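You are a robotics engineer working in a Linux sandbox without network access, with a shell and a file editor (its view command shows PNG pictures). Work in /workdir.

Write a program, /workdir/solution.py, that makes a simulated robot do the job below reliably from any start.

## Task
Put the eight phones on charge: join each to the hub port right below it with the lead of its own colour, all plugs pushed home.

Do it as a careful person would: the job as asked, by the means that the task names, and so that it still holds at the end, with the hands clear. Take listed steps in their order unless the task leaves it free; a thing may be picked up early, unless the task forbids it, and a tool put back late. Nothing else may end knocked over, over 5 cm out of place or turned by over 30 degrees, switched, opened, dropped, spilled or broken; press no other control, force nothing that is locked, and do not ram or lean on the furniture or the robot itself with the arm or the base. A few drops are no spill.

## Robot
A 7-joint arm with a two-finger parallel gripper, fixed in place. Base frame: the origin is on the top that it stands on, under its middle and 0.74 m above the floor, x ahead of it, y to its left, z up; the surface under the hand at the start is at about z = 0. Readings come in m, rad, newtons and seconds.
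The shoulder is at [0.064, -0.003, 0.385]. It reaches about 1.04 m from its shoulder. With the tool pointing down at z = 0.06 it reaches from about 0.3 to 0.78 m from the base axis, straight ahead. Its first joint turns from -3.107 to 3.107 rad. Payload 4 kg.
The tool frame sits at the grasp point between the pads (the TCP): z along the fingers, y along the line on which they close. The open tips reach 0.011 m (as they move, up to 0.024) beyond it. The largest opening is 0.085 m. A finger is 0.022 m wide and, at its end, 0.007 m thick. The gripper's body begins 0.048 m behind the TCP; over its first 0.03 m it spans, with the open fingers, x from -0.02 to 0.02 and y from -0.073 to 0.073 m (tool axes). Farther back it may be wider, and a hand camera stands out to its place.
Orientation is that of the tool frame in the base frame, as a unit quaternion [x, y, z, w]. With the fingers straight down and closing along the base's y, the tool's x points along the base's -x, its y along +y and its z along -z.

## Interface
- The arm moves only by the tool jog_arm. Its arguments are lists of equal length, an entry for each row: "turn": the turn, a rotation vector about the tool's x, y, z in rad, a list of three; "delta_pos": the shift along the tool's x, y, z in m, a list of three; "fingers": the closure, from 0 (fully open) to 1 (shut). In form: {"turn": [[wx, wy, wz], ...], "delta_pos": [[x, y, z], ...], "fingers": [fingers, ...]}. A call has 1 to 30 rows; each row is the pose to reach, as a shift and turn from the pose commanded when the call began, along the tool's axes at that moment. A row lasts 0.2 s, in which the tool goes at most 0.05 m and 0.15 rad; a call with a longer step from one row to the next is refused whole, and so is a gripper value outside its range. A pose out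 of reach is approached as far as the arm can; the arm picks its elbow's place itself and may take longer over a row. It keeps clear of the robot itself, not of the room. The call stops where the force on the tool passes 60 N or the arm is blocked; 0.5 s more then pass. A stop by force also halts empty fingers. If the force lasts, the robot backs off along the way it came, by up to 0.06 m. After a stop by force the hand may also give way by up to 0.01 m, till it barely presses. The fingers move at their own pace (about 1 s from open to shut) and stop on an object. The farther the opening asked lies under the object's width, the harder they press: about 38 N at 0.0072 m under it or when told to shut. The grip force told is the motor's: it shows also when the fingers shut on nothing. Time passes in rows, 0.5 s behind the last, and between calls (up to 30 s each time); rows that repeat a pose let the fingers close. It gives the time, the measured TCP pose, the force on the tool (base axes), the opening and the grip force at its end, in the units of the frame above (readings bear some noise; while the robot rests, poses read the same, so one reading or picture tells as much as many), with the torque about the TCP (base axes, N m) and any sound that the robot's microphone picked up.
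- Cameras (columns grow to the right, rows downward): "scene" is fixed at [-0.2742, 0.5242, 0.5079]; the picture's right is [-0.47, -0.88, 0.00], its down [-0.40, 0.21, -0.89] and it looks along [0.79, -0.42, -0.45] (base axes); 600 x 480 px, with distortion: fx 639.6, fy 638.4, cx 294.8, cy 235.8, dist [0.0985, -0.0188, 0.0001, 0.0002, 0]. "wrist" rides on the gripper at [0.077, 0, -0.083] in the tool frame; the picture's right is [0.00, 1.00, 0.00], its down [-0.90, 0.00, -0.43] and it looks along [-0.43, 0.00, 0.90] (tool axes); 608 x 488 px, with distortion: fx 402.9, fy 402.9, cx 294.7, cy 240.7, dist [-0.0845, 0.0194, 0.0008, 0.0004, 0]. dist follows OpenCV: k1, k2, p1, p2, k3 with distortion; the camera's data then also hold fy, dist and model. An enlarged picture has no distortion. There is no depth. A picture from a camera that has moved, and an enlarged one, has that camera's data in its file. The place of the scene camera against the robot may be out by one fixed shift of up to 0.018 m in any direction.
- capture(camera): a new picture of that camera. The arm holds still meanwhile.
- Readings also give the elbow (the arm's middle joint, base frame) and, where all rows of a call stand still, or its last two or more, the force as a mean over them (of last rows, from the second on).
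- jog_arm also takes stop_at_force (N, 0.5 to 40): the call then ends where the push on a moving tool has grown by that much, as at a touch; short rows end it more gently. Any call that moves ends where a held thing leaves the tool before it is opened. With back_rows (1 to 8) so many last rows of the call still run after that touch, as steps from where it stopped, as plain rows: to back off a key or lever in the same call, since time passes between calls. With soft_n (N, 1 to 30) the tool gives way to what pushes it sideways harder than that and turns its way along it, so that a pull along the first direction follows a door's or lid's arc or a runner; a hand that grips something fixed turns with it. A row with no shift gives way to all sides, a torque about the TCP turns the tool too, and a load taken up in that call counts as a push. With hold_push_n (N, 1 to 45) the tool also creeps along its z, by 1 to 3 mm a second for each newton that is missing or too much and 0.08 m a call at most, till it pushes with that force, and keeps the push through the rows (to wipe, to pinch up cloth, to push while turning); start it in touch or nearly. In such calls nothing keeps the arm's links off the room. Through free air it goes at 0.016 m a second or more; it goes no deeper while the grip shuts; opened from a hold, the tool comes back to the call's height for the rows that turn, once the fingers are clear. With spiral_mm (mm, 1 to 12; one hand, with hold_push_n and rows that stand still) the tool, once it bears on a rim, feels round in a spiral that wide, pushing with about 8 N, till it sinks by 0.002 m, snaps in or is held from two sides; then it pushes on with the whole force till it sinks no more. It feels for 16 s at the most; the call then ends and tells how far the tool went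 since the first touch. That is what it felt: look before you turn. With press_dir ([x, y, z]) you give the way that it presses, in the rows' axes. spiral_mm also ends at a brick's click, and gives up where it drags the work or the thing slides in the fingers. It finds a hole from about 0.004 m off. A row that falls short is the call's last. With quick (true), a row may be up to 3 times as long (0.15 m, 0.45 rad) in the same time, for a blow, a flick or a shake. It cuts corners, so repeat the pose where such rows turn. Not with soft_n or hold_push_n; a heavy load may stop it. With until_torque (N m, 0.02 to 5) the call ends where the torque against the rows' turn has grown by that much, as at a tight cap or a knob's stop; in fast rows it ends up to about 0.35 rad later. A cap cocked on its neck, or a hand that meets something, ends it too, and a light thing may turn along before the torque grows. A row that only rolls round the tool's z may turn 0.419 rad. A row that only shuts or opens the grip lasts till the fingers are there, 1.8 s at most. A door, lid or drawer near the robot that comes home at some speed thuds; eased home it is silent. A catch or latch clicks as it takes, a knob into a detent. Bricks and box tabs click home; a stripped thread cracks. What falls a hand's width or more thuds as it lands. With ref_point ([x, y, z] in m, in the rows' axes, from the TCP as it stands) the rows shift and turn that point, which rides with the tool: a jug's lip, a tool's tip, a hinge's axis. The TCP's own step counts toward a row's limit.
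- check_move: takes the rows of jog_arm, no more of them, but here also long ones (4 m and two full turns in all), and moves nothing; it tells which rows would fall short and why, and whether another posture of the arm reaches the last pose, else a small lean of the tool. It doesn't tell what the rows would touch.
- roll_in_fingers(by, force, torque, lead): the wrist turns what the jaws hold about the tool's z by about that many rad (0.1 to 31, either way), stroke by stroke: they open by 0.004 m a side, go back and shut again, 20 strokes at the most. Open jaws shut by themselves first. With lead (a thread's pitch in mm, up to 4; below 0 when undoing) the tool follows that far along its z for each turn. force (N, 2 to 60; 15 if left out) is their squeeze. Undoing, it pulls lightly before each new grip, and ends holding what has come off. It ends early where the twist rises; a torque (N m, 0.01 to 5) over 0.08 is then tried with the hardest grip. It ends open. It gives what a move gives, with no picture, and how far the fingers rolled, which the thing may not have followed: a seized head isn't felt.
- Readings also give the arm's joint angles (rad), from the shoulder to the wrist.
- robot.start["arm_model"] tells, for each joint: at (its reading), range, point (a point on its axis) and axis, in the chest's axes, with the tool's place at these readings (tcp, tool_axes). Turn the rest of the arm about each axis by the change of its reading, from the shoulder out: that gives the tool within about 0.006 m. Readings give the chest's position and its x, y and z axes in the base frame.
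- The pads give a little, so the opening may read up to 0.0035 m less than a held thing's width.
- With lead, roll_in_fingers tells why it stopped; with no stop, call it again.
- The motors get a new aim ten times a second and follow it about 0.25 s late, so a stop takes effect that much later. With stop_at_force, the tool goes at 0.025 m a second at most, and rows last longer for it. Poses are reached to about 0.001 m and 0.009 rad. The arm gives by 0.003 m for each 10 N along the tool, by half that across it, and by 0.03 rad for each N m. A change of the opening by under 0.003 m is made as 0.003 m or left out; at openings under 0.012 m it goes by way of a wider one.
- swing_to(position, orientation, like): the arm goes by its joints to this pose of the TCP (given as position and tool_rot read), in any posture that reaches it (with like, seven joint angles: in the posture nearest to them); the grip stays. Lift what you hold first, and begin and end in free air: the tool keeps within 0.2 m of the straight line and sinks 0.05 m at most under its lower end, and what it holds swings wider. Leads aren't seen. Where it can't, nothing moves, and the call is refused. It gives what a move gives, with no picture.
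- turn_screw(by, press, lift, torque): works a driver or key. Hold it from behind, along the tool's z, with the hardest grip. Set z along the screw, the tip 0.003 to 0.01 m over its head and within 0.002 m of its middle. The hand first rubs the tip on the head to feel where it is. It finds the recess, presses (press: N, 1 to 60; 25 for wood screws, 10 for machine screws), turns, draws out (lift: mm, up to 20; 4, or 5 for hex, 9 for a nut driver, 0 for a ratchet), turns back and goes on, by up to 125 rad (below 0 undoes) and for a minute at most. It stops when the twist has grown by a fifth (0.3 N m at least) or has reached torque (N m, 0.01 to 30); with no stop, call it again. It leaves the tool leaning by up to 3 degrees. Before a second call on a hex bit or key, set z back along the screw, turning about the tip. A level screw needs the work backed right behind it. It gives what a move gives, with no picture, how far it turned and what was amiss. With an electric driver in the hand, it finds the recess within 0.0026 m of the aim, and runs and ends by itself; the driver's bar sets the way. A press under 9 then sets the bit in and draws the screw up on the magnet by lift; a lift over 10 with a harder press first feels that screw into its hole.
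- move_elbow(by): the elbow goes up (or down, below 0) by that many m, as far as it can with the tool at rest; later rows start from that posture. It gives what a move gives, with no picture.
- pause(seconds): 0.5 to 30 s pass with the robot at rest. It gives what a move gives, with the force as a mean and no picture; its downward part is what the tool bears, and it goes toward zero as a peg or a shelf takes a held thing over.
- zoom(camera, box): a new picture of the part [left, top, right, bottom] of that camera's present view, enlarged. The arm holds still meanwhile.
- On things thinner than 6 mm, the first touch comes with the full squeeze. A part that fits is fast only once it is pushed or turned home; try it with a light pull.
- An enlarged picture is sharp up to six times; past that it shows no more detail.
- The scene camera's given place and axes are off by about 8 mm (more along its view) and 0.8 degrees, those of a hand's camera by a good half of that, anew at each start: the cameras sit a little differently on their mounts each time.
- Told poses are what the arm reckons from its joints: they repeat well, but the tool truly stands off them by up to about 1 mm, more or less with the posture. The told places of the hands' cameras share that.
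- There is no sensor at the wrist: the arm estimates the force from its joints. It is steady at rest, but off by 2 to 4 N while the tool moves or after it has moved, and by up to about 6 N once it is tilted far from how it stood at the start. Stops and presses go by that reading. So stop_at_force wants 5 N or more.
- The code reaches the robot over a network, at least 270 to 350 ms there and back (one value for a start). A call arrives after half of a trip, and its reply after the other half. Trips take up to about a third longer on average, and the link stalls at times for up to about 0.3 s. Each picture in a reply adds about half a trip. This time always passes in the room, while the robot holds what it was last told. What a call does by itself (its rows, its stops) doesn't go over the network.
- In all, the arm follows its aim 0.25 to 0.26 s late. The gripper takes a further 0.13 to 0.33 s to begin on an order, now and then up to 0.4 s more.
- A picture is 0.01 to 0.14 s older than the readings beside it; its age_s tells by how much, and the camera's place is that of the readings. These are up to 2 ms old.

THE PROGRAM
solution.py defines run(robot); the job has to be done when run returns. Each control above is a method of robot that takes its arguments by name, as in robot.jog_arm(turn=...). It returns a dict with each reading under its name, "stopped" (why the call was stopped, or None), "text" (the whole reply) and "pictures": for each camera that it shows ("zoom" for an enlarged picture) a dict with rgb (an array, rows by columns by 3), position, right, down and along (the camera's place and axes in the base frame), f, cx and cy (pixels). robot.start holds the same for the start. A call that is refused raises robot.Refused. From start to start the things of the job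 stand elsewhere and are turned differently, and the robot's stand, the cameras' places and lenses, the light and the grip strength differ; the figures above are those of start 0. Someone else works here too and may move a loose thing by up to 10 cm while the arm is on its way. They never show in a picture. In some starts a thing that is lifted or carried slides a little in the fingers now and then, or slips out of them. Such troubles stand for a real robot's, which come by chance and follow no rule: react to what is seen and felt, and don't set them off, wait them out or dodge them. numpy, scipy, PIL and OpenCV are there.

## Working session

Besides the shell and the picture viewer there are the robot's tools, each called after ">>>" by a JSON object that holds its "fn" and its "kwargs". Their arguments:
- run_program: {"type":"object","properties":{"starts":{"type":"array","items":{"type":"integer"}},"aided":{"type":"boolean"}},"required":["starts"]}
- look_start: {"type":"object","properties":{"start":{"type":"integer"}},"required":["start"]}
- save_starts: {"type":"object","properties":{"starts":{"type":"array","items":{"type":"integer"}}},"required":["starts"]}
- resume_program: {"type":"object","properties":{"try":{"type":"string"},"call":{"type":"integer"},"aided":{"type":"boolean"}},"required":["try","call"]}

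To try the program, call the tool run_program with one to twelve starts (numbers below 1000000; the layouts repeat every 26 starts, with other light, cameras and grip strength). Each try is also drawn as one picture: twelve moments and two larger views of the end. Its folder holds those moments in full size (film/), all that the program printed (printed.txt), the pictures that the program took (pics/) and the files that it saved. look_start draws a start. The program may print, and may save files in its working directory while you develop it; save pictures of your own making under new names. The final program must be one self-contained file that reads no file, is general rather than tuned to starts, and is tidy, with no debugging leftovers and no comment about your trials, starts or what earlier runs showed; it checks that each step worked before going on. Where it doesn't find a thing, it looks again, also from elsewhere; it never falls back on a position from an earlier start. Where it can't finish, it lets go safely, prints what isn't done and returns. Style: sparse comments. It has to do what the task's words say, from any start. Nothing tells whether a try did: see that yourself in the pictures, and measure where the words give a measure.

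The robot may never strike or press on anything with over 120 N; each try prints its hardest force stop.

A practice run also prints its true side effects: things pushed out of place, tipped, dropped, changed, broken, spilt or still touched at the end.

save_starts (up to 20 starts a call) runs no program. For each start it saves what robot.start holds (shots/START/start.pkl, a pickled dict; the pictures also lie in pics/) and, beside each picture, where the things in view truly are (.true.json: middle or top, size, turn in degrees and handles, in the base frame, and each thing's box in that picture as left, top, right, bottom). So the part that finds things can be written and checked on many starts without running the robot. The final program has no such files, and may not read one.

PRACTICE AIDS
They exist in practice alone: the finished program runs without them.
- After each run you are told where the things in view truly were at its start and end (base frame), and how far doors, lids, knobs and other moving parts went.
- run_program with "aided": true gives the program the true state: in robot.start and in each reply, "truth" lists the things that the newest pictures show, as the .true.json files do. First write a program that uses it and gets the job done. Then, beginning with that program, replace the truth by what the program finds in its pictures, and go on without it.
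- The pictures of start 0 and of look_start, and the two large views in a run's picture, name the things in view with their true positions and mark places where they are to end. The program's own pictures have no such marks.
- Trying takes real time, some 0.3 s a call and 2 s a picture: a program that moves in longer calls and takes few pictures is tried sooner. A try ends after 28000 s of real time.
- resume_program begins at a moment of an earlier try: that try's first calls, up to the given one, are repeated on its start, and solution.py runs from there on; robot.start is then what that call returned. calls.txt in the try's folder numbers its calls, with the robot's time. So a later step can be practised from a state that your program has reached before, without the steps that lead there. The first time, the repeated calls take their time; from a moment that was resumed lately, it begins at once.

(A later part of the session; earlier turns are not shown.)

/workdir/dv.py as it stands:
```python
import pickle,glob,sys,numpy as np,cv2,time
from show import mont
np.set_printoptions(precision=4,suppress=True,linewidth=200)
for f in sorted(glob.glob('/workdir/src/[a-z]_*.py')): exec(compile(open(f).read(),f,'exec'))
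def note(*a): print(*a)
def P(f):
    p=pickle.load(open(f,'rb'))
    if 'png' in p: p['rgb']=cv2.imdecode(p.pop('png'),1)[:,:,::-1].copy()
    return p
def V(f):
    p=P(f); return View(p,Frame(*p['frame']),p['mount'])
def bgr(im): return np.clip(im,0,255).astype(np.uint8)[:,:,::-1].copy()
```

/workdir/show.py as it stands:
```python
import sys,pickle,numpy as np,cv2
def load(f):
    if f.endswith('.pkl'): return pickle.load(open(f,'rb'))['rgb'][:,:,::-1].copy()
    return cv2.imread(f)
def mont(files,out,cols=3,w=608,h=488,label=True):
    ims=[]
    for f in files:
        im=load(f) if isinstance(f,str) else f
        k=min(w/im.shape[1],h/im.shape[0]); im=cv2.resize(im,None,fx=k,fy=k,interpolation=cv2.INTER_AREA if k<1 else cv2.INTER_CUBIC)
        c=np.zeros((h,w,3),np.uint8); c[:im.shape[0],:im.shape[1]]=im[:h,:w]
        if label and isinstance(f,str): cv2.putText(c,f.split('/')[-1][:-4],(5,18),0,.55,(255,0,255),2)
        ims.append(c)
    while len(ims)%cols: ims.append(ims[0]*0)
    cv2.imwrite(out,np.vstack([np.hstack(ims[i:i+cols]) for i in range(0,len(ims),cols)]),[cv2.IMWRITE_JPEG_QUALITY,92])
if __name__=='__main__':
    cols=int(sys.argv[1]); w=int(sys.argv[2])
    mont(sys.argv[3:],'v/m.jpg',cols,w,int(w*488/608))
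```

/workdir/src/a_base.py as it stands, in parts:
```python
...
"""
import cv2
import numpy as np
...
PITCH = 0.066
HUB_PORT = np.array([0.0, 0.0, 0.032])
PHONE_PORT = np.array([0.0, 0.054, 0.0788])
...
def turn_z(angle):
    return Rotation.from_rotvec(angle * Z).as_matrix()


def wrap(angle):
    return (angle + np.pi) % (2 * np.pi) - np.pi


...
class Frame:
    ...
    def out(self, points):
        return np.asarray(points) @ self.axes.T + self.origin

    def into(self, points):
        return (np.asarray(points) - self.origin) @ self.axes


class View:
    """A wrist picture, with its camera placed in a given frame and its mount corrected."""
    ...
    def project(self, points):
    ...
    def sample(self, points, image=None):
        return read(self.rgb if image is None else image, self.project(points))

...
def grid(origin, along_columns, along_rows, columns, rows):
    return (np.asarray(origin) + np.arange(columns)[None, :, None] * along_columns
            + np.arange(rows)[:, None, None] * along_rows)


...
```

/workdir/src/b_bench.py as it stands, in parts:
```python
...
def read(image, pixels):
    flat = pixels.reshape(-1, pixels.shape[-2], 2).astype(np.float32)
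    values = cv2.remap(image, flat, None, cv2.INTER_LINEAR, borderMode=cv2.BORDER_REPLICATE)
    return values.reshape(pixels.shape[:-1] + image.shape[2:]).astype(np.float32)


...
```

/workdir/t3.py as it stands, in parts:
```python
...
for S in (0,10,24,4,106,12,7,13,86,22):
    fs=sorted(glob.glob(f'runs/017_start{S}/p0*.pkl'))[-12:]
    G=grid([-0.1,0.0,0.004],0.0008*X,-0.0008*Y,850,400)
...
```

View /workdir/v/m.jpg

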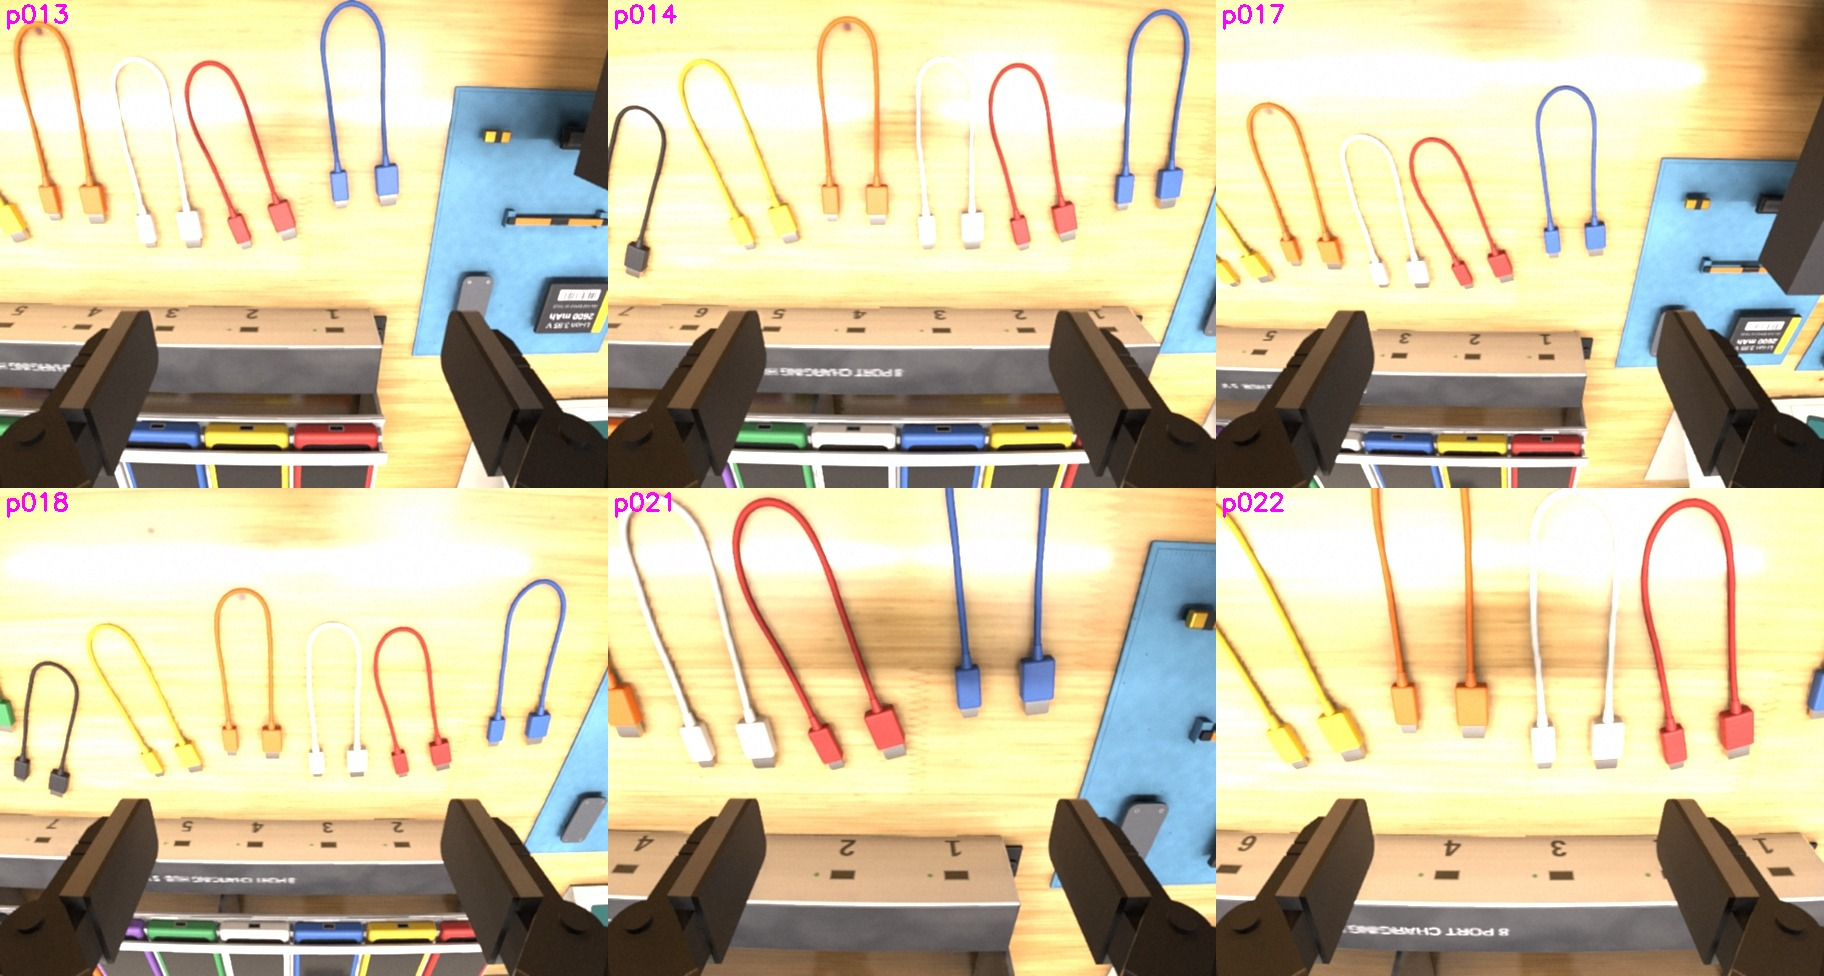

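```bash
cd /workdir; cat > src/c_leads.py <<'EOF'


# Finding plugs and cables

Kind = namedtuple('Kind', 'name width height nose nose_width port')
WIDE = Kind('wide', 0.016, 0.008, 0.0095, 0.012, HUB_PORT)
SMALL = Kind('small', 0.012, 0.007, 0.007, 0.0083, PHONE_PORT)
Plug = namedtuple('Plug', 'kind centre yaw colour score')
Lead = namedtuple('Lead', 'plugs cable shown')
BODY = 0.022
CABLE = 0.236
CABLE_STEP = 0.004


def heading(yaw):
    return np.stack([-np.sin(yaw), np.cos(yaw), np.zeros_like(yaw)], -1)


def shade_distance(image, colour, darkest, lightest):
    """Distance of each pixel from the colour, seen in any light between two factors."""
    factor = np.clip((image * colour).sum(-1) / ((colour * colour).sum(-1) + 1), darkest, lightest)
    return np.linalg.norm(image - factor[..., None] * colour, axis=-1)


def likeness(image, colour, ground, darkest=0.55, lightest=1.15):
    limit = np.clip(0.55 * shade_distance(ground, colour, darkest, lightest), 10, 16 + 0.06 * colour.max())
    return 1 / (1 + (shade_distance(image, colour, darkest, lightest) / limit) ** 4)


def colour_gap(a, b):
    step = np.log(np.asarray(a) + 25) - np.log(np.asarray(b) + 25)
    level = step.mean(-1)
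    return np.linalg.norm(step - level[..., None], axis=-1) + 0.3 * np.abs(level)


def plug_templates(kind, yaws, lean, offsets):
    """Weights for the top's own colour and for that colour in shade, at each yaw.

    The offsets lie in the plane of the plug's top; lean is how far its foot appears shifted.
    """
    cos, sin = np.cos(yaws, dtype=np.float32)[:, None], np.sin(yaws, dtype=np.float32)[:, None]
    u, v = (cos * offsets[0] + sin * offsets[1]), (cos * offsets[1] - sin * offsets[0])
    du, dv = (cos * float(lean[0]) + sin * float(lean[1])) / 2, (cos * float(lean[1]) - sin * float(lean[0])) / 2
    half, end = kind.width / 2, BODY / 2
    off_top = np.maximum(np.abs(u) - half, np.abs(v) - end)
    across, along = np.abs(u - du), v - dv
    off_body = np.maximum(across - half - np.abs(du), np.abs(along) - end - np.abs(dv))
    off_nose = np.maximum(across - kind.nose_width / 2, np.abs(along - end - kind.nose / 2) - kind.nose / 2)
    off_tail = np.maximum(across - 0.002, np.abs(along + end + 0.007) - 0.007)

    def within(distance):
        return np.clip(0.5 - distance / 0.001, 0, 1)

    def share(weight):
        return weight / weight.sum(1, keepdims=True)

    nose = within(off_nose + 0.0005) * within(0.0005 - off_top)
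    tail = within(off_tail + 0.0005) * within(-off_body)
    around = (within(np.minimum(off_body - 0.003, off_tail - 0.005)) * within(-off_body)
              * within(0.001 - off_nose) * within(0.0015 - off_tail))
    beyond = within(np.maximum(across - 0.003, np.abs(along - end - kind.nose - 0.003) - 0.002))
    return (0.45 * share(within(off_top)) - 0.2 * share(nose),
            0.35 * share(within(off_body)) + 0.2 * share(tail) - 0.8 * share(around) - 0.1 * share(beyond))


def fit_plug(view, seed, kinds=(WIDE, SMALL), yaws=None, res=0.001, reach=7, floor=0.0):
    """The plug that best explains the patch of even colour at the seed."""
    yaws = np.arange(-np.pi, np.pi, np.pi / 24) if yaws is None else yaws
    half = int(0.028 / res)
    size, top = 2 * (half + reach) + 1, np.array([seed[0], seed[1], floor + 0.0075])
    patch = view.sample(grid(top - (half + reach) * res * (X + Y), res * X, res * Y, size, size))
    core = slice(half + reach - int(0.003 / res), half + reach + int(0.003 / res) + 1)
    colour = np.median(patch[core, core], (0, 1))
    ground = np.median(patch[::2, ::2], (0, 1))
    windows = [np.lib.stride_tricks.sliding_window_view(layer, (2 * half + 1,) * 2)
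               .reshape((2 * reach + 1) ** 2, -1).astype(np.float32)
               for layer in (likeness(patch, colour, ground, 0.88, 1.12), likeness(patch, colour, ground))]
    offsets = (np.indices((2 * half + 1,) * 2).reshape(2, -1)[::-1] - half).astype(np.float32) * res
    sight = top - view.origin
    plugs = []
    for kind in kinds:
        own, shaded = plug_templates(kind, yaws, sight * kind.height / sight[2], offsets)
        score = windows[0] @ own.T + windows[1] @ shaded.T
        place, turn = np.unravel_index(score.argmax(), score.shape)
        shift = (np.array(divmod(place, 2 * reach + 1)) - reach)[::-1] * res
        centre = np.append(top[:2] + shift, floor + kind.height / 2)
        plugs.append(Plug(kind, centre, float(yaws[turn]), colour, float(score.max())))
    return max(plugs, key=lambda plug: plug.score)


class TableMap:
    """The table from above, pieced together from the views with least glare and slant."""

    RES = 0.001

    def __init__(self, views, low=(-0.16, -0.5), high=(0.64, 0.0)):
        self.views, self.low = views, np.array(low)
        self.shape = columns, rows = np.round((np.array(high) - low) / self.RES).astype(int)
        coarse = grid([*(self.low + 1.5 * self.RES), 0.003], 4 * self.RES * X, 4 * self.RES * Y,
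                      columns // 4, rows // 4)
        size = (4 * (columns // 4), 4 * (rows // 4))
        self.rgb = np.zeros((size[1], size[0], 3), np.float32)
        self.ground = self.rgb.copy()
        self.source = np.full(size[::-1], -1)
        least = np.full(size[::-1], 50.0)
        for i, view in enumerate(views):
            rgb = read(view.rgb, cv2.resize(view.project(coarse), size))
            small = cv2.resize(rgb, coarse.shape[1::-1], interpolation=cv2.INTER_AREA)
            ground = cv2.medianBlur(small.astype(np.uint8), 15).astype(np.float32)
            clear = view.clear(coarse).astype(np.uint8)
            sight = coarse - view.origin
            slant = np.linalg.norm(sight, axis=-1) ** 2 / view.origin[2]
            glare = np.log(cv2.GaussianBlur(small.min(2), (0, 0), 4, sigmaY=2.5) + 20)
            border = np.maximum(1 - cv2.distanceTransform(clear, cv2.DIST_L2, 3) / 7, 0)
            cost = cv2.resize(np.log(slant) + 3 * glare + 2 * border + 100 * (1.0 - clear), size)
            better = cost < least
            least[better], self.source[better] = cost[better], i
            self.rgb[better], self.ground[better] = rgb[better], cv2.resize(ground, size)[better]
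        self.seen = self.source >= 0

    def pixels(self, points):
        return (np.asarray(points)[..., :2] - self.low) / self.RES

    def plugs(self):
        mean = cv2.blur(self.rgb, (8, 8))
        spread = np.sqrt(np.maximum(cv2.blur(self.rgb ** 2, (8, 8)) - mean ** 2, 0).sum(2))
        contrast = shade_distance(mean, self.ground, 0.7, 1.15)
        strength = cv2.GaussianBlur(contrast / (spread + 6), (0, 0), 1.5) * self.seen
        seeds = np.argwhere((strength == cv2.dilate(strength, np.ones((11, 11)))) & (strength > 0.9)
                            & (contrast > 15) & cv2.dilate(self.wood().astype(np.uint8), np.ones((25, 25))))
        plugs = [fit_plug(self.views[self.source[row, column]], self.low + self.RES * np.array([column, row]))
                 for row, column in sorted(seeds, key=lambda s: -strength[tuple(s)])[:90]]
        found = []
        for plug in sorted(plugs, key=lambda plug: -plug.score):
            if plug.score > 0.45 and all(np.linalg.norm(plug.centre - p.centre) > 0.011 for p in found):
                found.append(plug)
        return found

    def wood(self):
        colour = np.median(self.ground[::4, ::4][self.seen[::4, ::4]], 0)
        step = np.log(self.ground + 25) - np.log(colour + 25)
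        level = step.mean(2)
        return self.seen & (np.linalg.norm(step - level[..., None], axis=2) < 0.2) & (level > -0.7)

    def trace(self, plug, other=None):
        """Follow the cable from a plug. Returns its points, and how well each of them shows."""
        image = cv2.GaussianBlur(likeness(self.rgb, plug.colour, self.ground, 0.5, 1.2), (0, 0), 1.0)
        turns = np.linspace(-0.42, 0.42, 13)
        paths = (plug.centre - (BODY / 2 + 0.006) * heading(plug.yaw) + np.outer(
            np.linspace(-0.002, 0.002, 5), heading(plug.yaw + np.pi / 2)))[:, None]
        yaw, gain = np.full(5, plug.yaw + np.pi), np.zeros(5)
        for _ in range(round(CABLE / CABLE_STEP)):
            yaws = yaw[:, None] + turns
            ahead = paths[:, -1:] + CABLE_STEP * heading(yaws)
            gains = (gain[:, None] + read(image, self.pixels(ahead)) - 2.5 * turns ** 2).ravel()
            order = np.argsort(-gains)[:3000]
            cells = np.round(ahead.reshape(-1, 3)[order] / 0.0015) @ [1e6, 1e3, 0] + np.round(yaws.ravel()[order] / 0.2)
            keep = order[np.sort(np.unique(cells, return_index=True)[1])[:500]]
            paths = np.concatenate([paths[keep // len(turns)], ahead.reshape(-1, 1, 3)[keep]], 1)
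            yaw, gain = yaws.ravel()[keep], gains[keep]
        if other is not None:
            tail = other.centre - (BODY / 2 + 0.006) * heading(other.yaw)
            gain = gain - 400 * np.linalg.norm(paths[:, -1] - tail, axis=1)
        cable = paths[gain.argmax()]
        return cable, read(image, self.pixels(cable))
EOF
sed -i 's/^import cv2$/from collections import namedtuple\n\nimport cv2/' src/a_base.py
cat > t4.py <<'EOF'
from dv import *
def draw(tm,plugs,cables=(),k=1.0):
    im=cv2.resize(bgr(tm.rgb),None,fx=k,fy=k)
    px=lambda p: np.round((tm.pixels(p)+.5)*k).astype(np.int32)
    for c,s in cables:
        for q,v in zip(px(c),s): cv2.circle(im,tuple(q),1,(255,255,0) if v>.4 else (255,0,255),-1)
    for p in plugs:
        R=turn_z(p.yaw); w=p.kind.width/2
        cv2.polylines(im,[px(p.centre+np.array([[-w,-.011,0],[w,-.011,0],[w,.011,0],[0,.02,0],[-w,.011,0]])@R.T)],True,(255,0,255) if p.kind is WIDE else (255,255,0),1)
    im=im[::-1].copy()
    for p in plugs:
        q=px(p.centre); cv2.putText(im,'%.0f'%(p.score*100),(q[0]-8,im.shape[0]-q[1]-int(22*k)),0,.4,(0,0,0),1)
    return im
if __name__=='__main__':
  ims=[]
  for S in (0,10,24,4,106,12,7,13,86,22):
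    fs=sorted(glob.glob(f'runs/017_start{S}/p0*.pkl'))[-14:]
    t=time.time(); tm=TableMap([V(f) for f in (fs[2],fs[4],fs[6],fs[7],fs[8],fs[9])],low=(-0.16,-0.32)); t1=time.time(); pl=tm.plugs(); t2=time.time()
    cab=[tm.trace(p) for p in pl if p.kind is WIDE]; print(S,len(pl),'%.2f %.2f %.2f'%(t1-t,t2-t1,time.time()-t2))
    ims.append(draw(tm,pl,cab,1.1))
  mont(ims,'v/m.jpg',2,880,352)
EOF
python3 t4.py
```

```text
0 31 0.10 0.61 0.69
10 31 0.09 0.62 0.63
24 50 0.09 0.91 0.96
4 51 0.09 0.88 1.16
106 28 0.09 0.47 0.50
12 40 0.09 0.66 1.15
7 25 0.09 0.67 0.62
13 33 0.09 0.63 0.70
86 39 0.09 0.79 0.92
22 31 0.09 0.47 0.65
```

View /workdir/v/m.jpg

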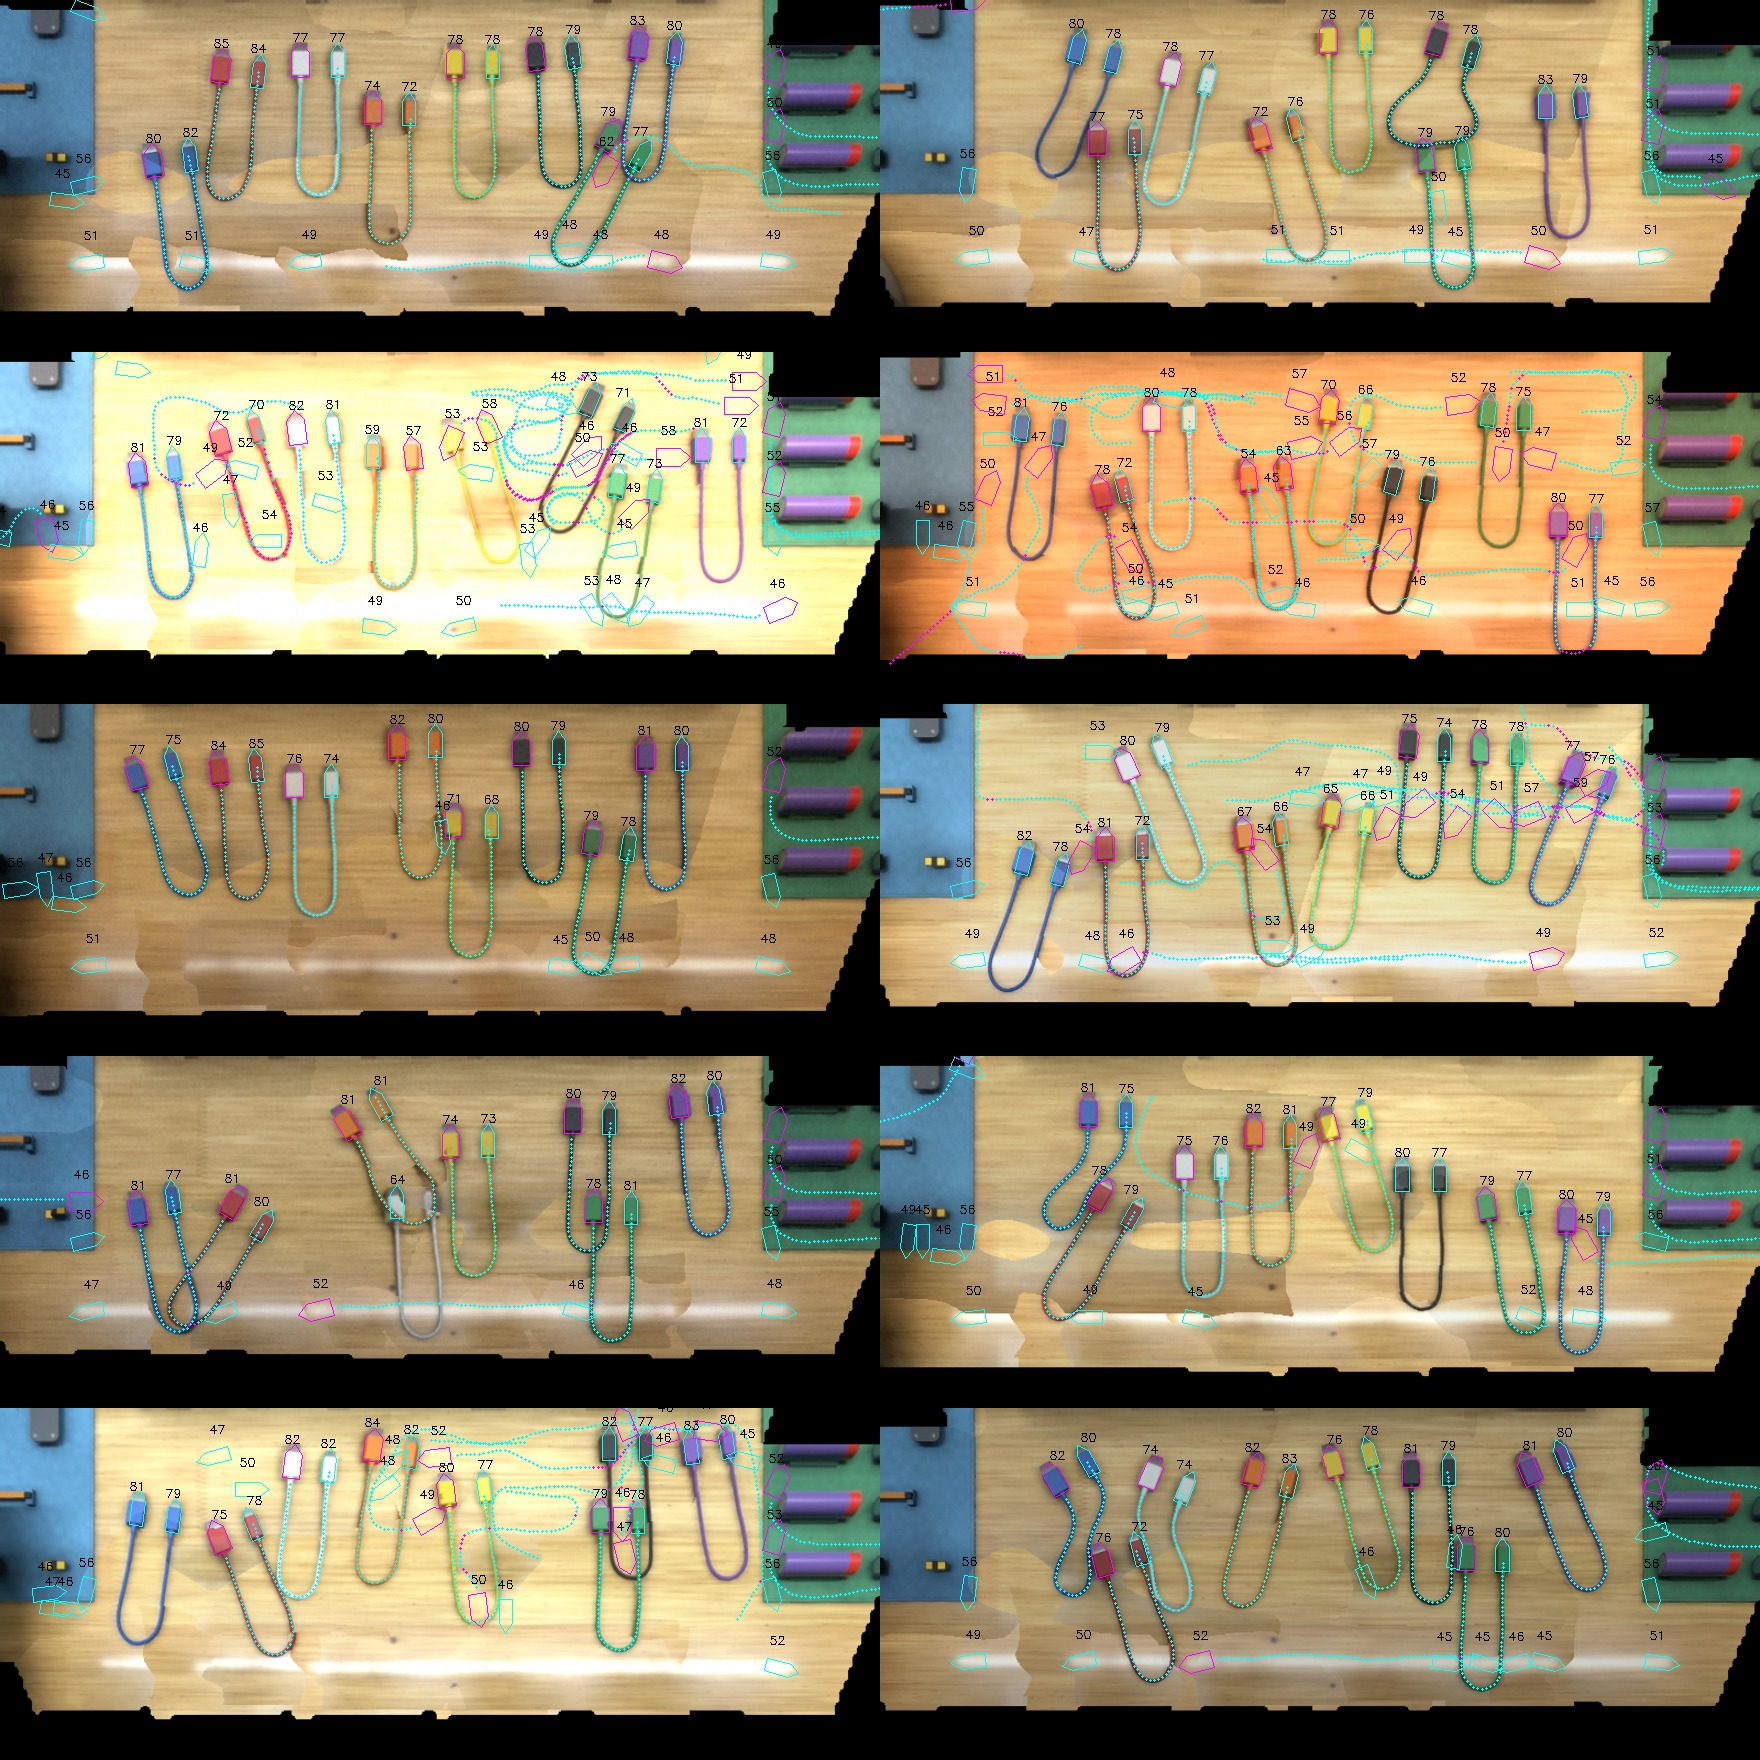

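```bash
cd /workdir; cat > t5.py <<'EOF'
from dv import *
ims=[]
for S,pts in ((24,[(0.18,-0.095),(0.252,-0.08),(0.285,-0.07),(0.378,-0.047)]),(4,[(0.174,-0.112),(0.247,-0.05),(0.306,-0.113)]),(12,[(-0.028,-0.14),(0.25,-0.1)]),(86,[(0.39,-0.035)])):
    fs=sorted(glob.glob(f'runs/017_start{S}/p0*.pkl'))[-14:]
    tm=TableMap([V(f) for f in (fs[2],fs[4],fs[6],fs[7],fs[8],fs[9])],low=(-0.16,-0.32))
    for p in pts:
        c,r=tm.pixels(p).astype(int); v=tm.views[tm.source[r,c]]
        pl=fit_plug(v,p); a=[fit_plug(v,p,(k,)).score for k in (WIDE,SMALL)]
        patch=v.sample(grid(np.r_[pl.centre[:2],0.0075]-0.03*(X-Y),0.0003*X,-0.0003*Y,200,200)); g=np.median(patch,(0,1))
        print(S,pl.colour,g,np.round(a,2),(v.origin-pl.centre))
        l=[np.dstack([likeness(patch,pl.colour,g,*k)*255]*3) for k in ((.88,1.12),(.55,1.15))]
        ims.append(bgr(np.vstack([patch]+l)))
cv2.imwrite('v/m.jpg',np.hstack(ims))
EOF
python3 t5.py
```

```text
24 [255. 206. 127.] [254. 253. 189.] [0.51 0.6 ] [ 0.1136 -0.0988  0.2786]
24 [255. 255. 146.] [254. 254. 194.] [0.53 0.52] [ 0.0416 -0.1138  0.2781]
24 [255. 255. 146.] [254. 254. 200.] [0.58 0.52] [ 0.0076 -0.1228  0.2781]
24 [123. 116. 113.] [254. 251. 175.] [0.72 0.73] [-0.0834 -0.1468  0.2786]
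4 [255. 139.  71.] [253. 171. 106.] [0.48 0.54] [-0.1502 -0.0796  0.2776]
4 [254. 199.  68.] [254. 175.  99.] [0.7  0.64] [-0.091  -0.2315  0.2634]
4 [93. 69. 57.] [252. 167.  93.] [0.76 0.79] [-0.149  -0.1675  0.2639]
12 [ 95. 134. 210.] [219. 194. 140.] [0.8  0.82] [ 0.064  -0.142   0.2679]
12 [219. 209.  91.] [214. 194. 126.] [0.68 0.67] [-0.215  -0.185   0.2674]
86 [80. 88. 91.] [213. 194. 141.] [0.79 0.81] [-0.0978 -0.1616  0.2775]
```

View /workdir/v/m.jpg

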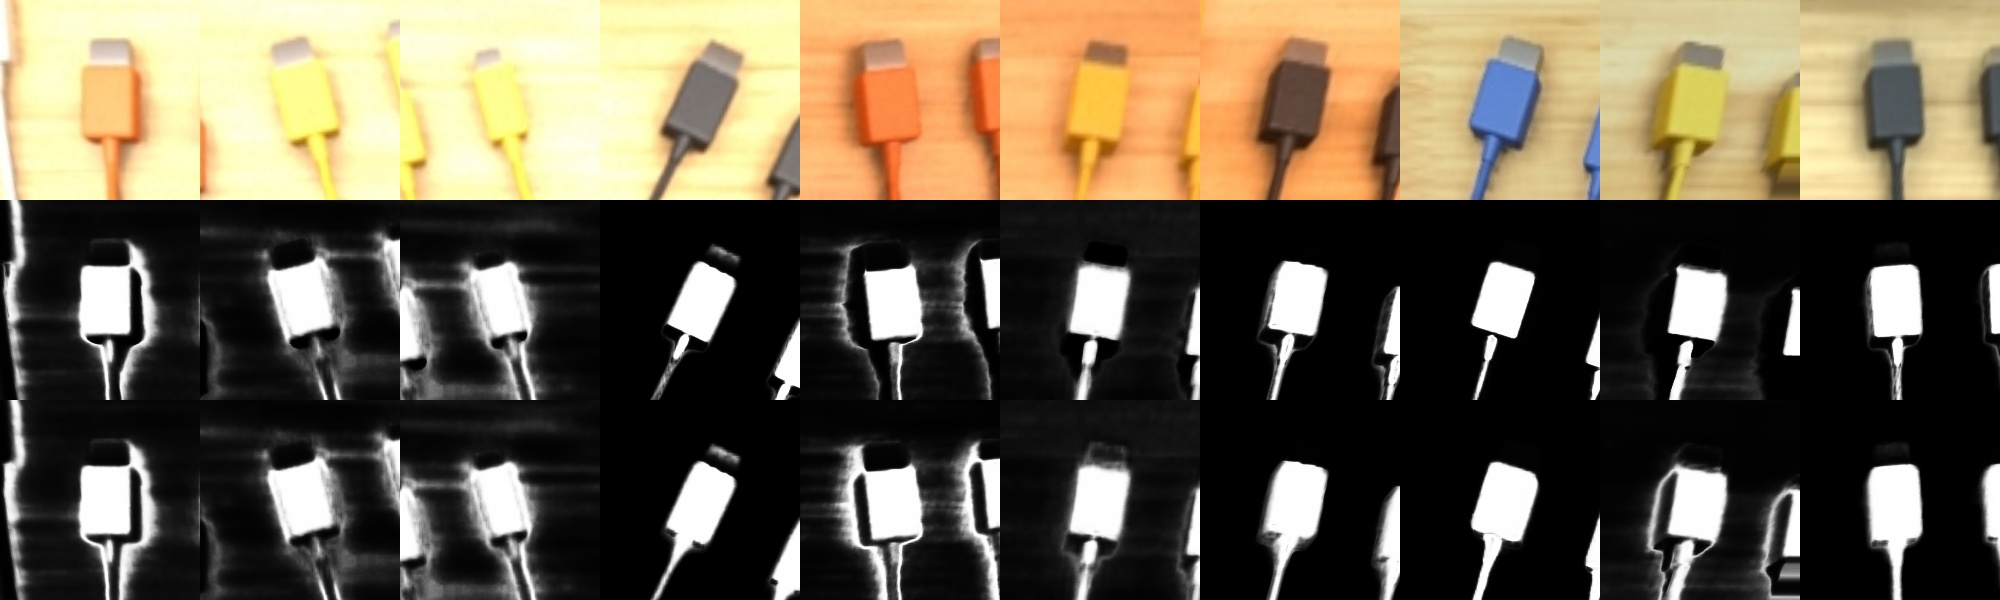

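```bash
cd /workdir; cat > ed.py <<'EOF'
import re
def sub(f,a,b,n=1):
    s=open(f).read(); assert s.count(a)>=1,('missing',a[:60]); assert n==0 or s.count(a)==n,('count',s.count(a),a[:60]); open(f,'w').write(s.replace(a,b))
def between(f,a,b,new):
    s=open(f).read(); i=s.index(a); j=len(s) if b is None else s.index(b,i+1); open(f,'w').write(s[:i]+new+s[j:])
EOF
python3 - <<'EOF'
from ed import *
f='src/c_leads.py'
sub(f,'class TableMap:','''def plug_edges(kind, eye):
    """Points on a plug's outline as seen from the eye, and their outward directions; plug axes."""
    half, end, top = kind.width / 2, BODY / 2, kind.height / 2
    nose, tip, thin = kind.nose_width / 2, end + kind.nose, kind.height / 4
    edges = [([1.5e-3 - half, end, top if eye[1] < end else thin], X, kind.width - 0.003, Y, 6),
             ([1.5e-3 - nose, tip, thin if eye[1] < tip else -thin], X, kind.nose_width - 0.003, Y, 4)]
    for side in (-1, 1):
        level = 1 if side * eye[0] < half else -1
        edges += [([side * half, 0.002 - end, level * top], Y, BODY - 0.004, side * X, 8),
                  ([side * nose, end + 0.003, level * thin], Y, kind.nose - 0.0045, side * X, 3),
                  ([side * 0.0038, -end, top if eye[1] > -end else -top], side * X, half - 0.005, -Y, 2),
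                  ([side * 0.002, -end - 0.009, 0], Y, 0.004, side * X, 2)]
    return np.array([[start + t * along, outward] for start, along, length, outward, count in edges
                     for t in np.linspace(0, length, count)]).transpose(1, 0, 2)


def edge_profiles(view, points, outward, steps):
    """How sharply the colour changes along each outward line, against the sharpest change nearby."""
    lines = view.sample(points[:, None] + steps[:, None] * outward[:, None])
    slope = np.linalg.norm(ndimage.gaussian_filter1d(lines, 2, axis=1, order=1, mode='nearest'), axis=2)
    return slope / (ndimage.maximum_filter1d(slope, 17, axis=1) + 1.5)


def fit_outline(view, plug):
    """Move a plug in its own plane until its outline lies on the picture's edges."""
    steps = np.linspace(-0.006, 0.006, 49)
    for reach, swing in ((0.003, 0.15), (0.001, 0.04)):
        axes = turn_z(plug.yaw)
        points, outward = plug_edges(plug.kind, (view.origin - plug.centre) @ axes)
        profiles = edge_profiles(view, plug.centre + points @ axes.T, outward @ axes.T, steps)
        moves = np.mgrid[-1:1:13j, -1:1:13j, -1:1:11j].reshape(3, -1).T * [reach, reach, swing]
        shifts = moves @ [outward[:, 0], outward[:, 1], np.cross(points, outward)[:, 2]]
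        where = np.stack(np.broadcast_arrays((shifts - steps[0]) / 0.00025, np.arange(len(points))), -1)
        score = read(profiles, where).mean(1)
        move = moves[score.argmax()]
        plug = plug._replace(centre=plug.centre + axes[:, :2] @ move[:2], yaw=float(wrap(plug.yaw + move[2])))
    return plug._replace(score=float(score.max()))


class TableMap:''')
sub(f,"""        plugs.append(Plug(kind, centre, float(yaws[turn]), colour, float(score.max())))
""","""        plug = fit_outline(view, Plug(kind, centre, float(yaws[turn]), colour, 0.0))
        note(SC.append((kind.name, float(score.max()), plug.score, plug)))
        plugs.append(plug._replace(score=(plug.score + float(score.max())) / 2))
""")
EOF
cat > t6.py <<'EOF'
from dv import *
import dv
dv.SC=[]; dv.note=lambda *a:0
def truths(S):
    T={}
    for f in sorted(glob.glob(f'runs/017_start{S}/p0*.pkl')):
        p=pickle.load(open(f,'rb'))
        for t in p['truth'] or []:
            if 'plug' in t['name']: T[t['name']]=t
    fr=Frame(*p['frame'])
    return [(n,WIDE if 'wide' in n else SMALL,fr.into(t['centre']),wrap(np.radians(t['yaw'])-fr.yaw)) for n,t in T.items()]
if __name__=='__main__':
  prof={}; R=[]
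  for S in (0,10,24,4,106,12,7,13,86,22):
    fs=sorted(glob.glob(f'runs/017_start{S}/p0*.pkl'))[-12:]; T=truths(S)
    for j,f in enumerate(fs):
        v=V(f)
        for n,k,c,yaw in T:
            if not v.clear(c+0.03*np.array([X,-X,Y,-Y])).all() or abs(c[0]-v.origin[0])>0.6*v.origin[2]: continue
            dv.SC.clear(); p=fit_plug(v,c); e=(p.centre-c)@turn_z(yaw)*1000
            own=[s for s in dv.SC if s[0]==k.name][0]; oth=[s for s in dv.SC if s[0]!=k.name][0]
            R.append((j>=8,k is WIDE,e[0],e[1],np.degrees(wrap(p.yaw-yaw)),own[1],own[2],own[1]-oth[1],own[2]-oth[2]))
            if p.kind!=k or abs(e[0])>2.5 or abs(R[-1][4])>8 or p.score<0.58: print(S,j,n,np.round(R[-1][2:],2))
            if j>=8:
                A=turn_z(p.yaw); pts,out=plug_edges(k,(v.origin-p.centre)@A)
                prof.setdefault(k.name,[]).append(edge_profiles(v,p.centre+pts@A.T,out@A.T,np.linspace(-.006,.006,49)))
  R=np.array(R)
  for a in (0,1):
    for b in (0,1):
        r=R[(R[:,0]==a)&(R[:,1]==b),2:]; print('close' if a else 'far','wide' if b else 'small',len(r),np.median(r,0),np.percentile(r,5,0),np.percentile(r,95,0))
  for k,p in prof.items(): print(k,(np.mean(p,0)[:,12:37].argmax(1)-12)*.25)
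EOF
python3 t6.py
```

```text
10 1 wide blue plug [-2.14  1.36  1.69  0.77  0.7  -0.05  0.04]
10 4 wide blue plug [-1.16  0.51  2.49  0.7   0.73 -0.08  0.04]
24 0 wide white plug [-0.58  1.09  1.06  0.8   0.53  0.06 -0.06]
24 1 wide yellow plug [ 0.77  1.16 -0.7   0.59  0.66 -0.08  0.02]
24 2 wide yellow plug [  1.39  -0.45 159.27   0.54   0.52   0.02   0.1 ]
24 2 small yellow plug [ 0.94  0.92 -3.29  0.51  0.45 -0.06 -0.11]
24 3 wide yellow plug [-2.66  0.81  1.82  0.56  0.65 -0.13 -0.06]
24 3 small yellow plug [-0.39  5.71 -1.62  0.54  0.58  0.01  0.04]
24 5 wide yellow plug [ 1.18 -0.31 -1.62  0.63  0.65 -0.07 -0.07]
24 9 wide yellow plug [ 1.84 -0.31 -0.36  0.65  0.68 -0.1   0.02]
24 10 wide green plug [ 1.81  0.09 -0.2   0.75  0.64 -0.04 -0.01]
4 6 wide yellow plug [-1.01  0.84  1.51  0.68  0.61 -0.02  0.  ]
4 6 wide green plug [ 2.2   0.46 -1.4   0.68  0.71 -0.07  0.05]
106 10 small yellow plug [ 0.07 -6.17  7.9   0.56  0.53  0.03  0.02]
7 0 wide white plug [ 1.94  0.32 -1.91  0.55  0.53 -0.06 -0.14]
7 1 wide white plug [   0.66    0.07 -165.65    0.59    0.48    0.05   -0.07]
7 1 small white plug [-3.28  2.1  -9.17  0.43  0.59  0.07  0.04]
7 2 wide white plug [  -1.     -0.13 -173.84    0.51    0.56   -0.04   -0.03]
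7 2 small white plug [ -7.05  -2.78 -59.9    0.32   0.47   0.07  -0.02]
7 5 small white plug [-3.14 -0.33 -0.54  0.59  0.63  0.09  0.03]
7 6 small white plug [ 9.61  6.8  -8.38  0.04  0.49 -0.01 -0.03]
7 9 small white plug [ -2.26   0.18 168.59   0.33   0.58   0.05   0.04]
7 10 wide white plug [ -2.31   0.18 179.97   0.56   0.65  -0.07   0.02]
7 10 small white plug [   2.44    4.23 -157.98    0.16    0.45    0.01   -0.01]
13 1 wide blue plug [-1.86  1.13  1.1   0.78  0.71 -0.05  0.  ]
13 4 wide red plug [-3.02 -0.79 -2.62  0.8   0.66  0.05  0.08]
86 4 wide blue plug [-2.2   0.15  2.07  0.75  0.71 -0.07 -0.01]
86 8 wide blue plug [-2.34 -0.69  1.61  0.8   0.7  -0.03 -0.  ]
22 10 wide green plug [ 1.58 -0.37 -2.07  0.71  0.59 -0.03 -0.04]
far small 211 [-0.1836 -0.0089 -0.0221  0.7661  0.7109  0.1241  0.1532] [-1.3036 -0.8644 -2.7577  0.6347  0.6097  0.0576  0.0429] [0.8331 1.1614 1.8431 0.8231 0.7972 0.1531 0.2362]
far wide 188 [-0.2871 -1.2019  0.0298  0.7776  0.7042  0.0814  0.1094] [-1.6747 -1.9108 -2.4099  0.6378  0.6171 -0.0479 -0.0362] [0.7786 0.4152 2.5204 0.8266 0.7907 0.1591 0.2578]
close small 61 [-0.2246 -0.1504  0.0169  0.7731  0.7085  0.1237  0.1479] [-1.0342 -1.0094 -1.5835  0.5567  0.6203  0.0467  0.071 ] [0.5472 0.7238 0.9459 0.8342 0.7862 0.1503 0.2491]
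close wide 72 [-0.1833 -1.3657  0.0204  0.7863  0.684   0.0674  0.0995] [-1.1264 -1.9908 -1.487   0.6482  0.613  -0.0377 -0.0238] [ 1.0772 -0.1613  3.8054  0.8299  0.7818  0.1532  0.2386]
wide [ 0.    0.25  0.    0.    0.    0.   -0.5  -0.5  -0.5  -0.5  -0.25 -0.25 -0.25 -0.25 -0.25 -0.25 -0.25 -0.25  0.    0.    0.   -0.75 -1.25 -0.25  0.25 -0.5  -0.25 -0.25 -0.25 -0.25 -0.25 -0.25 -0.25
  0.    0.    0.   -0.75 -1.5  -0.25  0.25]
small [ 0.    0.    0.25  0.    0.25  0.   -0.5  -0.5  -0.5  -0.5  -0.25 -0.25 -0.25 -0.25 -0.25 -0.25 -0.25 -0.25  0.    0.   -0.25 -1.   -1.25 -0.25  0.25 -0.25 -0.25 -0.25 -0.25 -0.25 -0.25 -0.25 -0.25
  0.    0.   -0.25 -1.25 -1.5  -0.25  0.25]
```

```bash
cd /workdir; python3 - <<'EOF'
from ed import *
f='src/c_leads.py'
sub(f,"half, end, top = kind.width / 2, BODY / 2, kind.height / 2\n","half, end, top = kind.width / 2 - 0.0003, BODY / 2, kind.height / 2\n")
sub(f,"([side * 0.0038, -end, top","([side * 0.0038, 0.0008 - end, top")
EOF
cat > t7.py <<'EOF'
from t6 import *
names='red yellow blue white green purple orange black'.split()
rows=[]; D={}
for S in (0,10,24,4,106,12,7,13,86,22):
    al=sorted(glob.glob(f'runs/017_start{S}/p0*.pkl')); fs=al[-12:]; T=truths(S); last=P(al[-1]); fr=Frame(*last['frame'])
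    sv=[View(P(f),fr,last['mount']) for f in al[-23:-12]]
    face=[];rim=[]
    for k in range(8):
        pts=PHONE_PORT+k*PITCH*X+np.outer([-.02,-.016,-.012,-.009,.009,.012,.016,.02],X)
        face.append(np.median(np.vstack([v.sample(pts) for v in sv[1:9] if v.clear(pts).all() and abs(v.origin[0]-k*PITCH)<0.15]),0))
        pts=np.array([[k*PITCH+x,y,0.0825] for x in (-.0275,.0275) for y in np.linspace(.1,.17,8)])
        rim.append(np.median(sv[0].sample(pts),0))
    tm=TableMap([V(f) for f in fs[:8]],low=(-0.16,-0.32)); pl=[p for p in tm.plugs() if p.score>.6]
    cols=[[] for _ in names]
    for n,k,c,yaw in T:
        for f in fs:
            v=V(f)
            if v.clear(c+0.02*np.array([X,-X,Y,-Y])).all(): cols[names.index(n.split()[1])].append(np.median(v.sample(c+0.0035*Z+0.002*np.array([X,-X,Y,-Y])),0))
    D[S]=(np.array(face),np.array(rim),cols)
    im=np.zeros((8*22,16*11+44,3))
    for k in range(8):
        im[k*22:k*22+20,:20]=face[k]; im[k*22:k*22+20,22:42]=rim[k]
        for j,c in enumerate(cols[k][:16]): im[k*22:k*22+20,44+j*11:54+j*11]=c
    rows.append(bgr(im))
pickle.dump(D,open('cols.pkl','wb'))
mont(rows,'v/m.jpg',5,330,264)
EOF
python3 t7.py
```

```text
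(no output)
```

View /workdir/v/m.jpg

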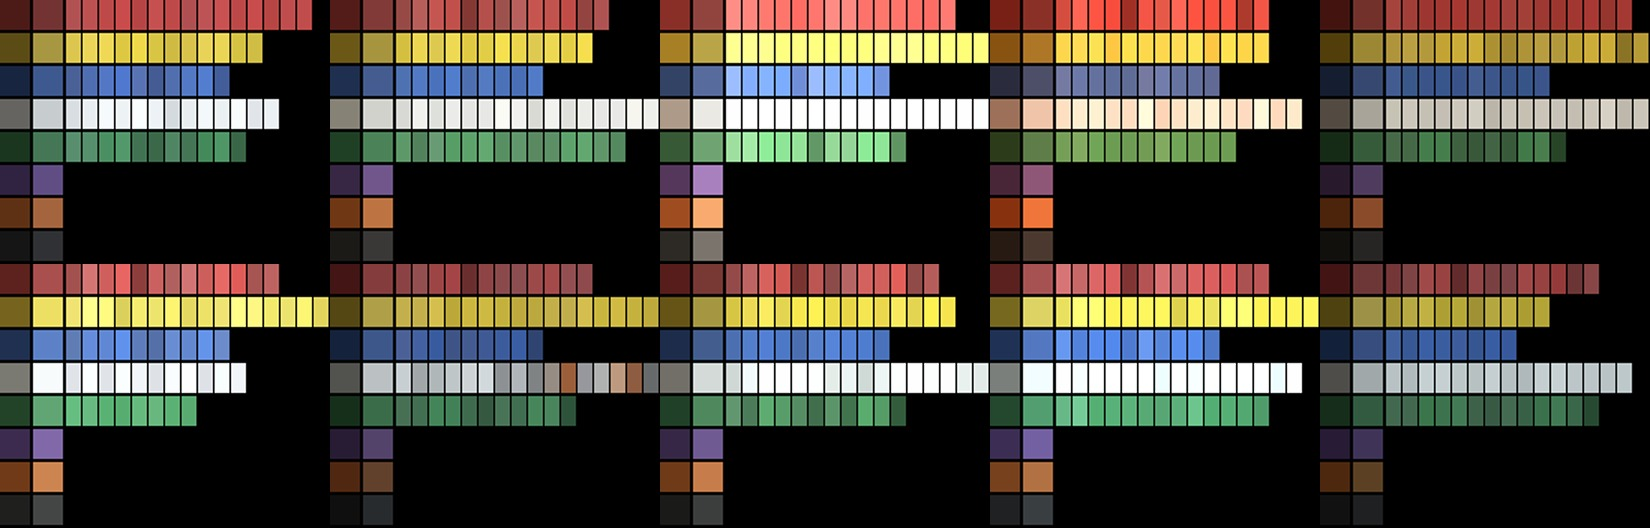

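```bash
cd /workdir; cat > t8.py <<'EOF'
from dv import *
D=pickle.load(open('cols.pkl','rb'))
from scipy.optimize import nnls
for S,(face,rim,cols) in D.items():
    out=[]
    lvl=face.mean()
    for k in (0,1,2,4):
        c=np.array([x for x in cols[k] if x.max()<250])
        if not len(c): continue
        A=np.c_[face[k]*[.96,1,1.08],face[3]*[.96,1,1.08]]
        r=np.array([np.r_[nnls(A,x)[0],nnls(A,x)[1]] for x in c])
        out.append('g%.1f-%.1f s%.2f-%.2f r%.0f'%(r[:,0].min(),r[:,0].max(),r[:,1].min(),r[:,1].max(),r[:,2].mean()))
    print(S,face[3],face[7],np.median(cols[3],0),out)
EOF
python3 t8.py
```

```text
0 [102. 100.  96.] [20.5 21.  20. ] [235. 240. 244.] ['g2.0-2.6 s0.06-0.29 r1', 'g2.2-2.6 s0.12-0.35 r6', 'g1.6-2.7 s0.19-0.46 r2', 'g1.5-2.5 s0.07-0.45 r1']
10 [135.  130.5 118.5] [27. 26. 23.] [235.  236.  231.5] ['g1.5-2.3 s0.07-0.37 r1', 'g1.8-2.2 s0.13-0.28 r6', 'g1.7-2.2 s0.12-0.22 r4', 'g1.4-2.2 s0.14-0.43 r3']
24 [174.5 154.  136.5] [45.5 41.5 37. ] [254.5 254.5 254.5] ['g1.8-1.9 s0.14-0.16 r1', 'g1.5-2.6 s0.03-0.34 r1']
4 [157. 113.  89.] [39. 26. 19.] [254.  227.  196.5] ['g1.3-1.9 s0.07-0.37 r1', 'g2.1-2.5 s0.00-0.22 r5', 'g2.4-2.7 s0.00-0.18 r6']
106 [83.5 75.5 65.5] [17. 16. 13.] [200.5 194.5 184. ] ['g2.2-2.5 s0.11-0.33 r1', 'g1.5-2.2 s0.29-0.64 r3', 'g2.4-2.6 s0.07-0.24 r1', 'g1.4-2.5 s0.11-0.44 r1']
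12 [122.  121.  114.5] [31.5 31.  29. ] [242.  245.5 250.5] ['g1.4-2.4 s0.11-0.51 r1', 'g1.6-1.7 s0.17-0.53 r8', 'g1.4-2.4 s0.21-0.50 r2', 'g2.3-2.6 s0.03-0.21 r2']
7 [82.5 82.5 78.5] [15. 15. 15.] [161.5 153.  157. ] ['g1.4-2.3 s0.19-0.56 r0', 'g1.9-2.3 s0.13-0.42 r1', 'g1.5-2.4 s0.12-0.48 r1', 'g1.3-2.5 s0.19-0.51 r1']
13 [113.  111.5 104.5] [26.  26.  24.5] [252.5 253.  253.5] ['g1.3-2.5 s0.10-0.50 r3', 'g2.0-2.4 s0.18-0.40 r7', 'g1.9-2.5 s0.12-0.24 r4', 'g1.3-2.5 s0.07-0.41 r4']
86 [123. 127. 124.] [32.  33.5 34. ] [255. 255. 255.] ['g1.4-2.4 s0.03-0.39 r2', 'g1.8-2.0 s0.10-0.25 r4', 'g1.9-2.4 s0.12-0.40 r3', 'g2.0-2.4 s0.00-0.33 r5']
22 [78.  77.5 74. ] [17.  17.5 17. ] [188.  197.5 199.5] ['g1.3-2.2 s0.15-0.51 r2', 'g1.9-2.3 s0.14-0.36 r3', 'g2.1-2.4 s0.18-0.37 r2', 'g1.3-2.4 s0.11-0.47 r1']
```

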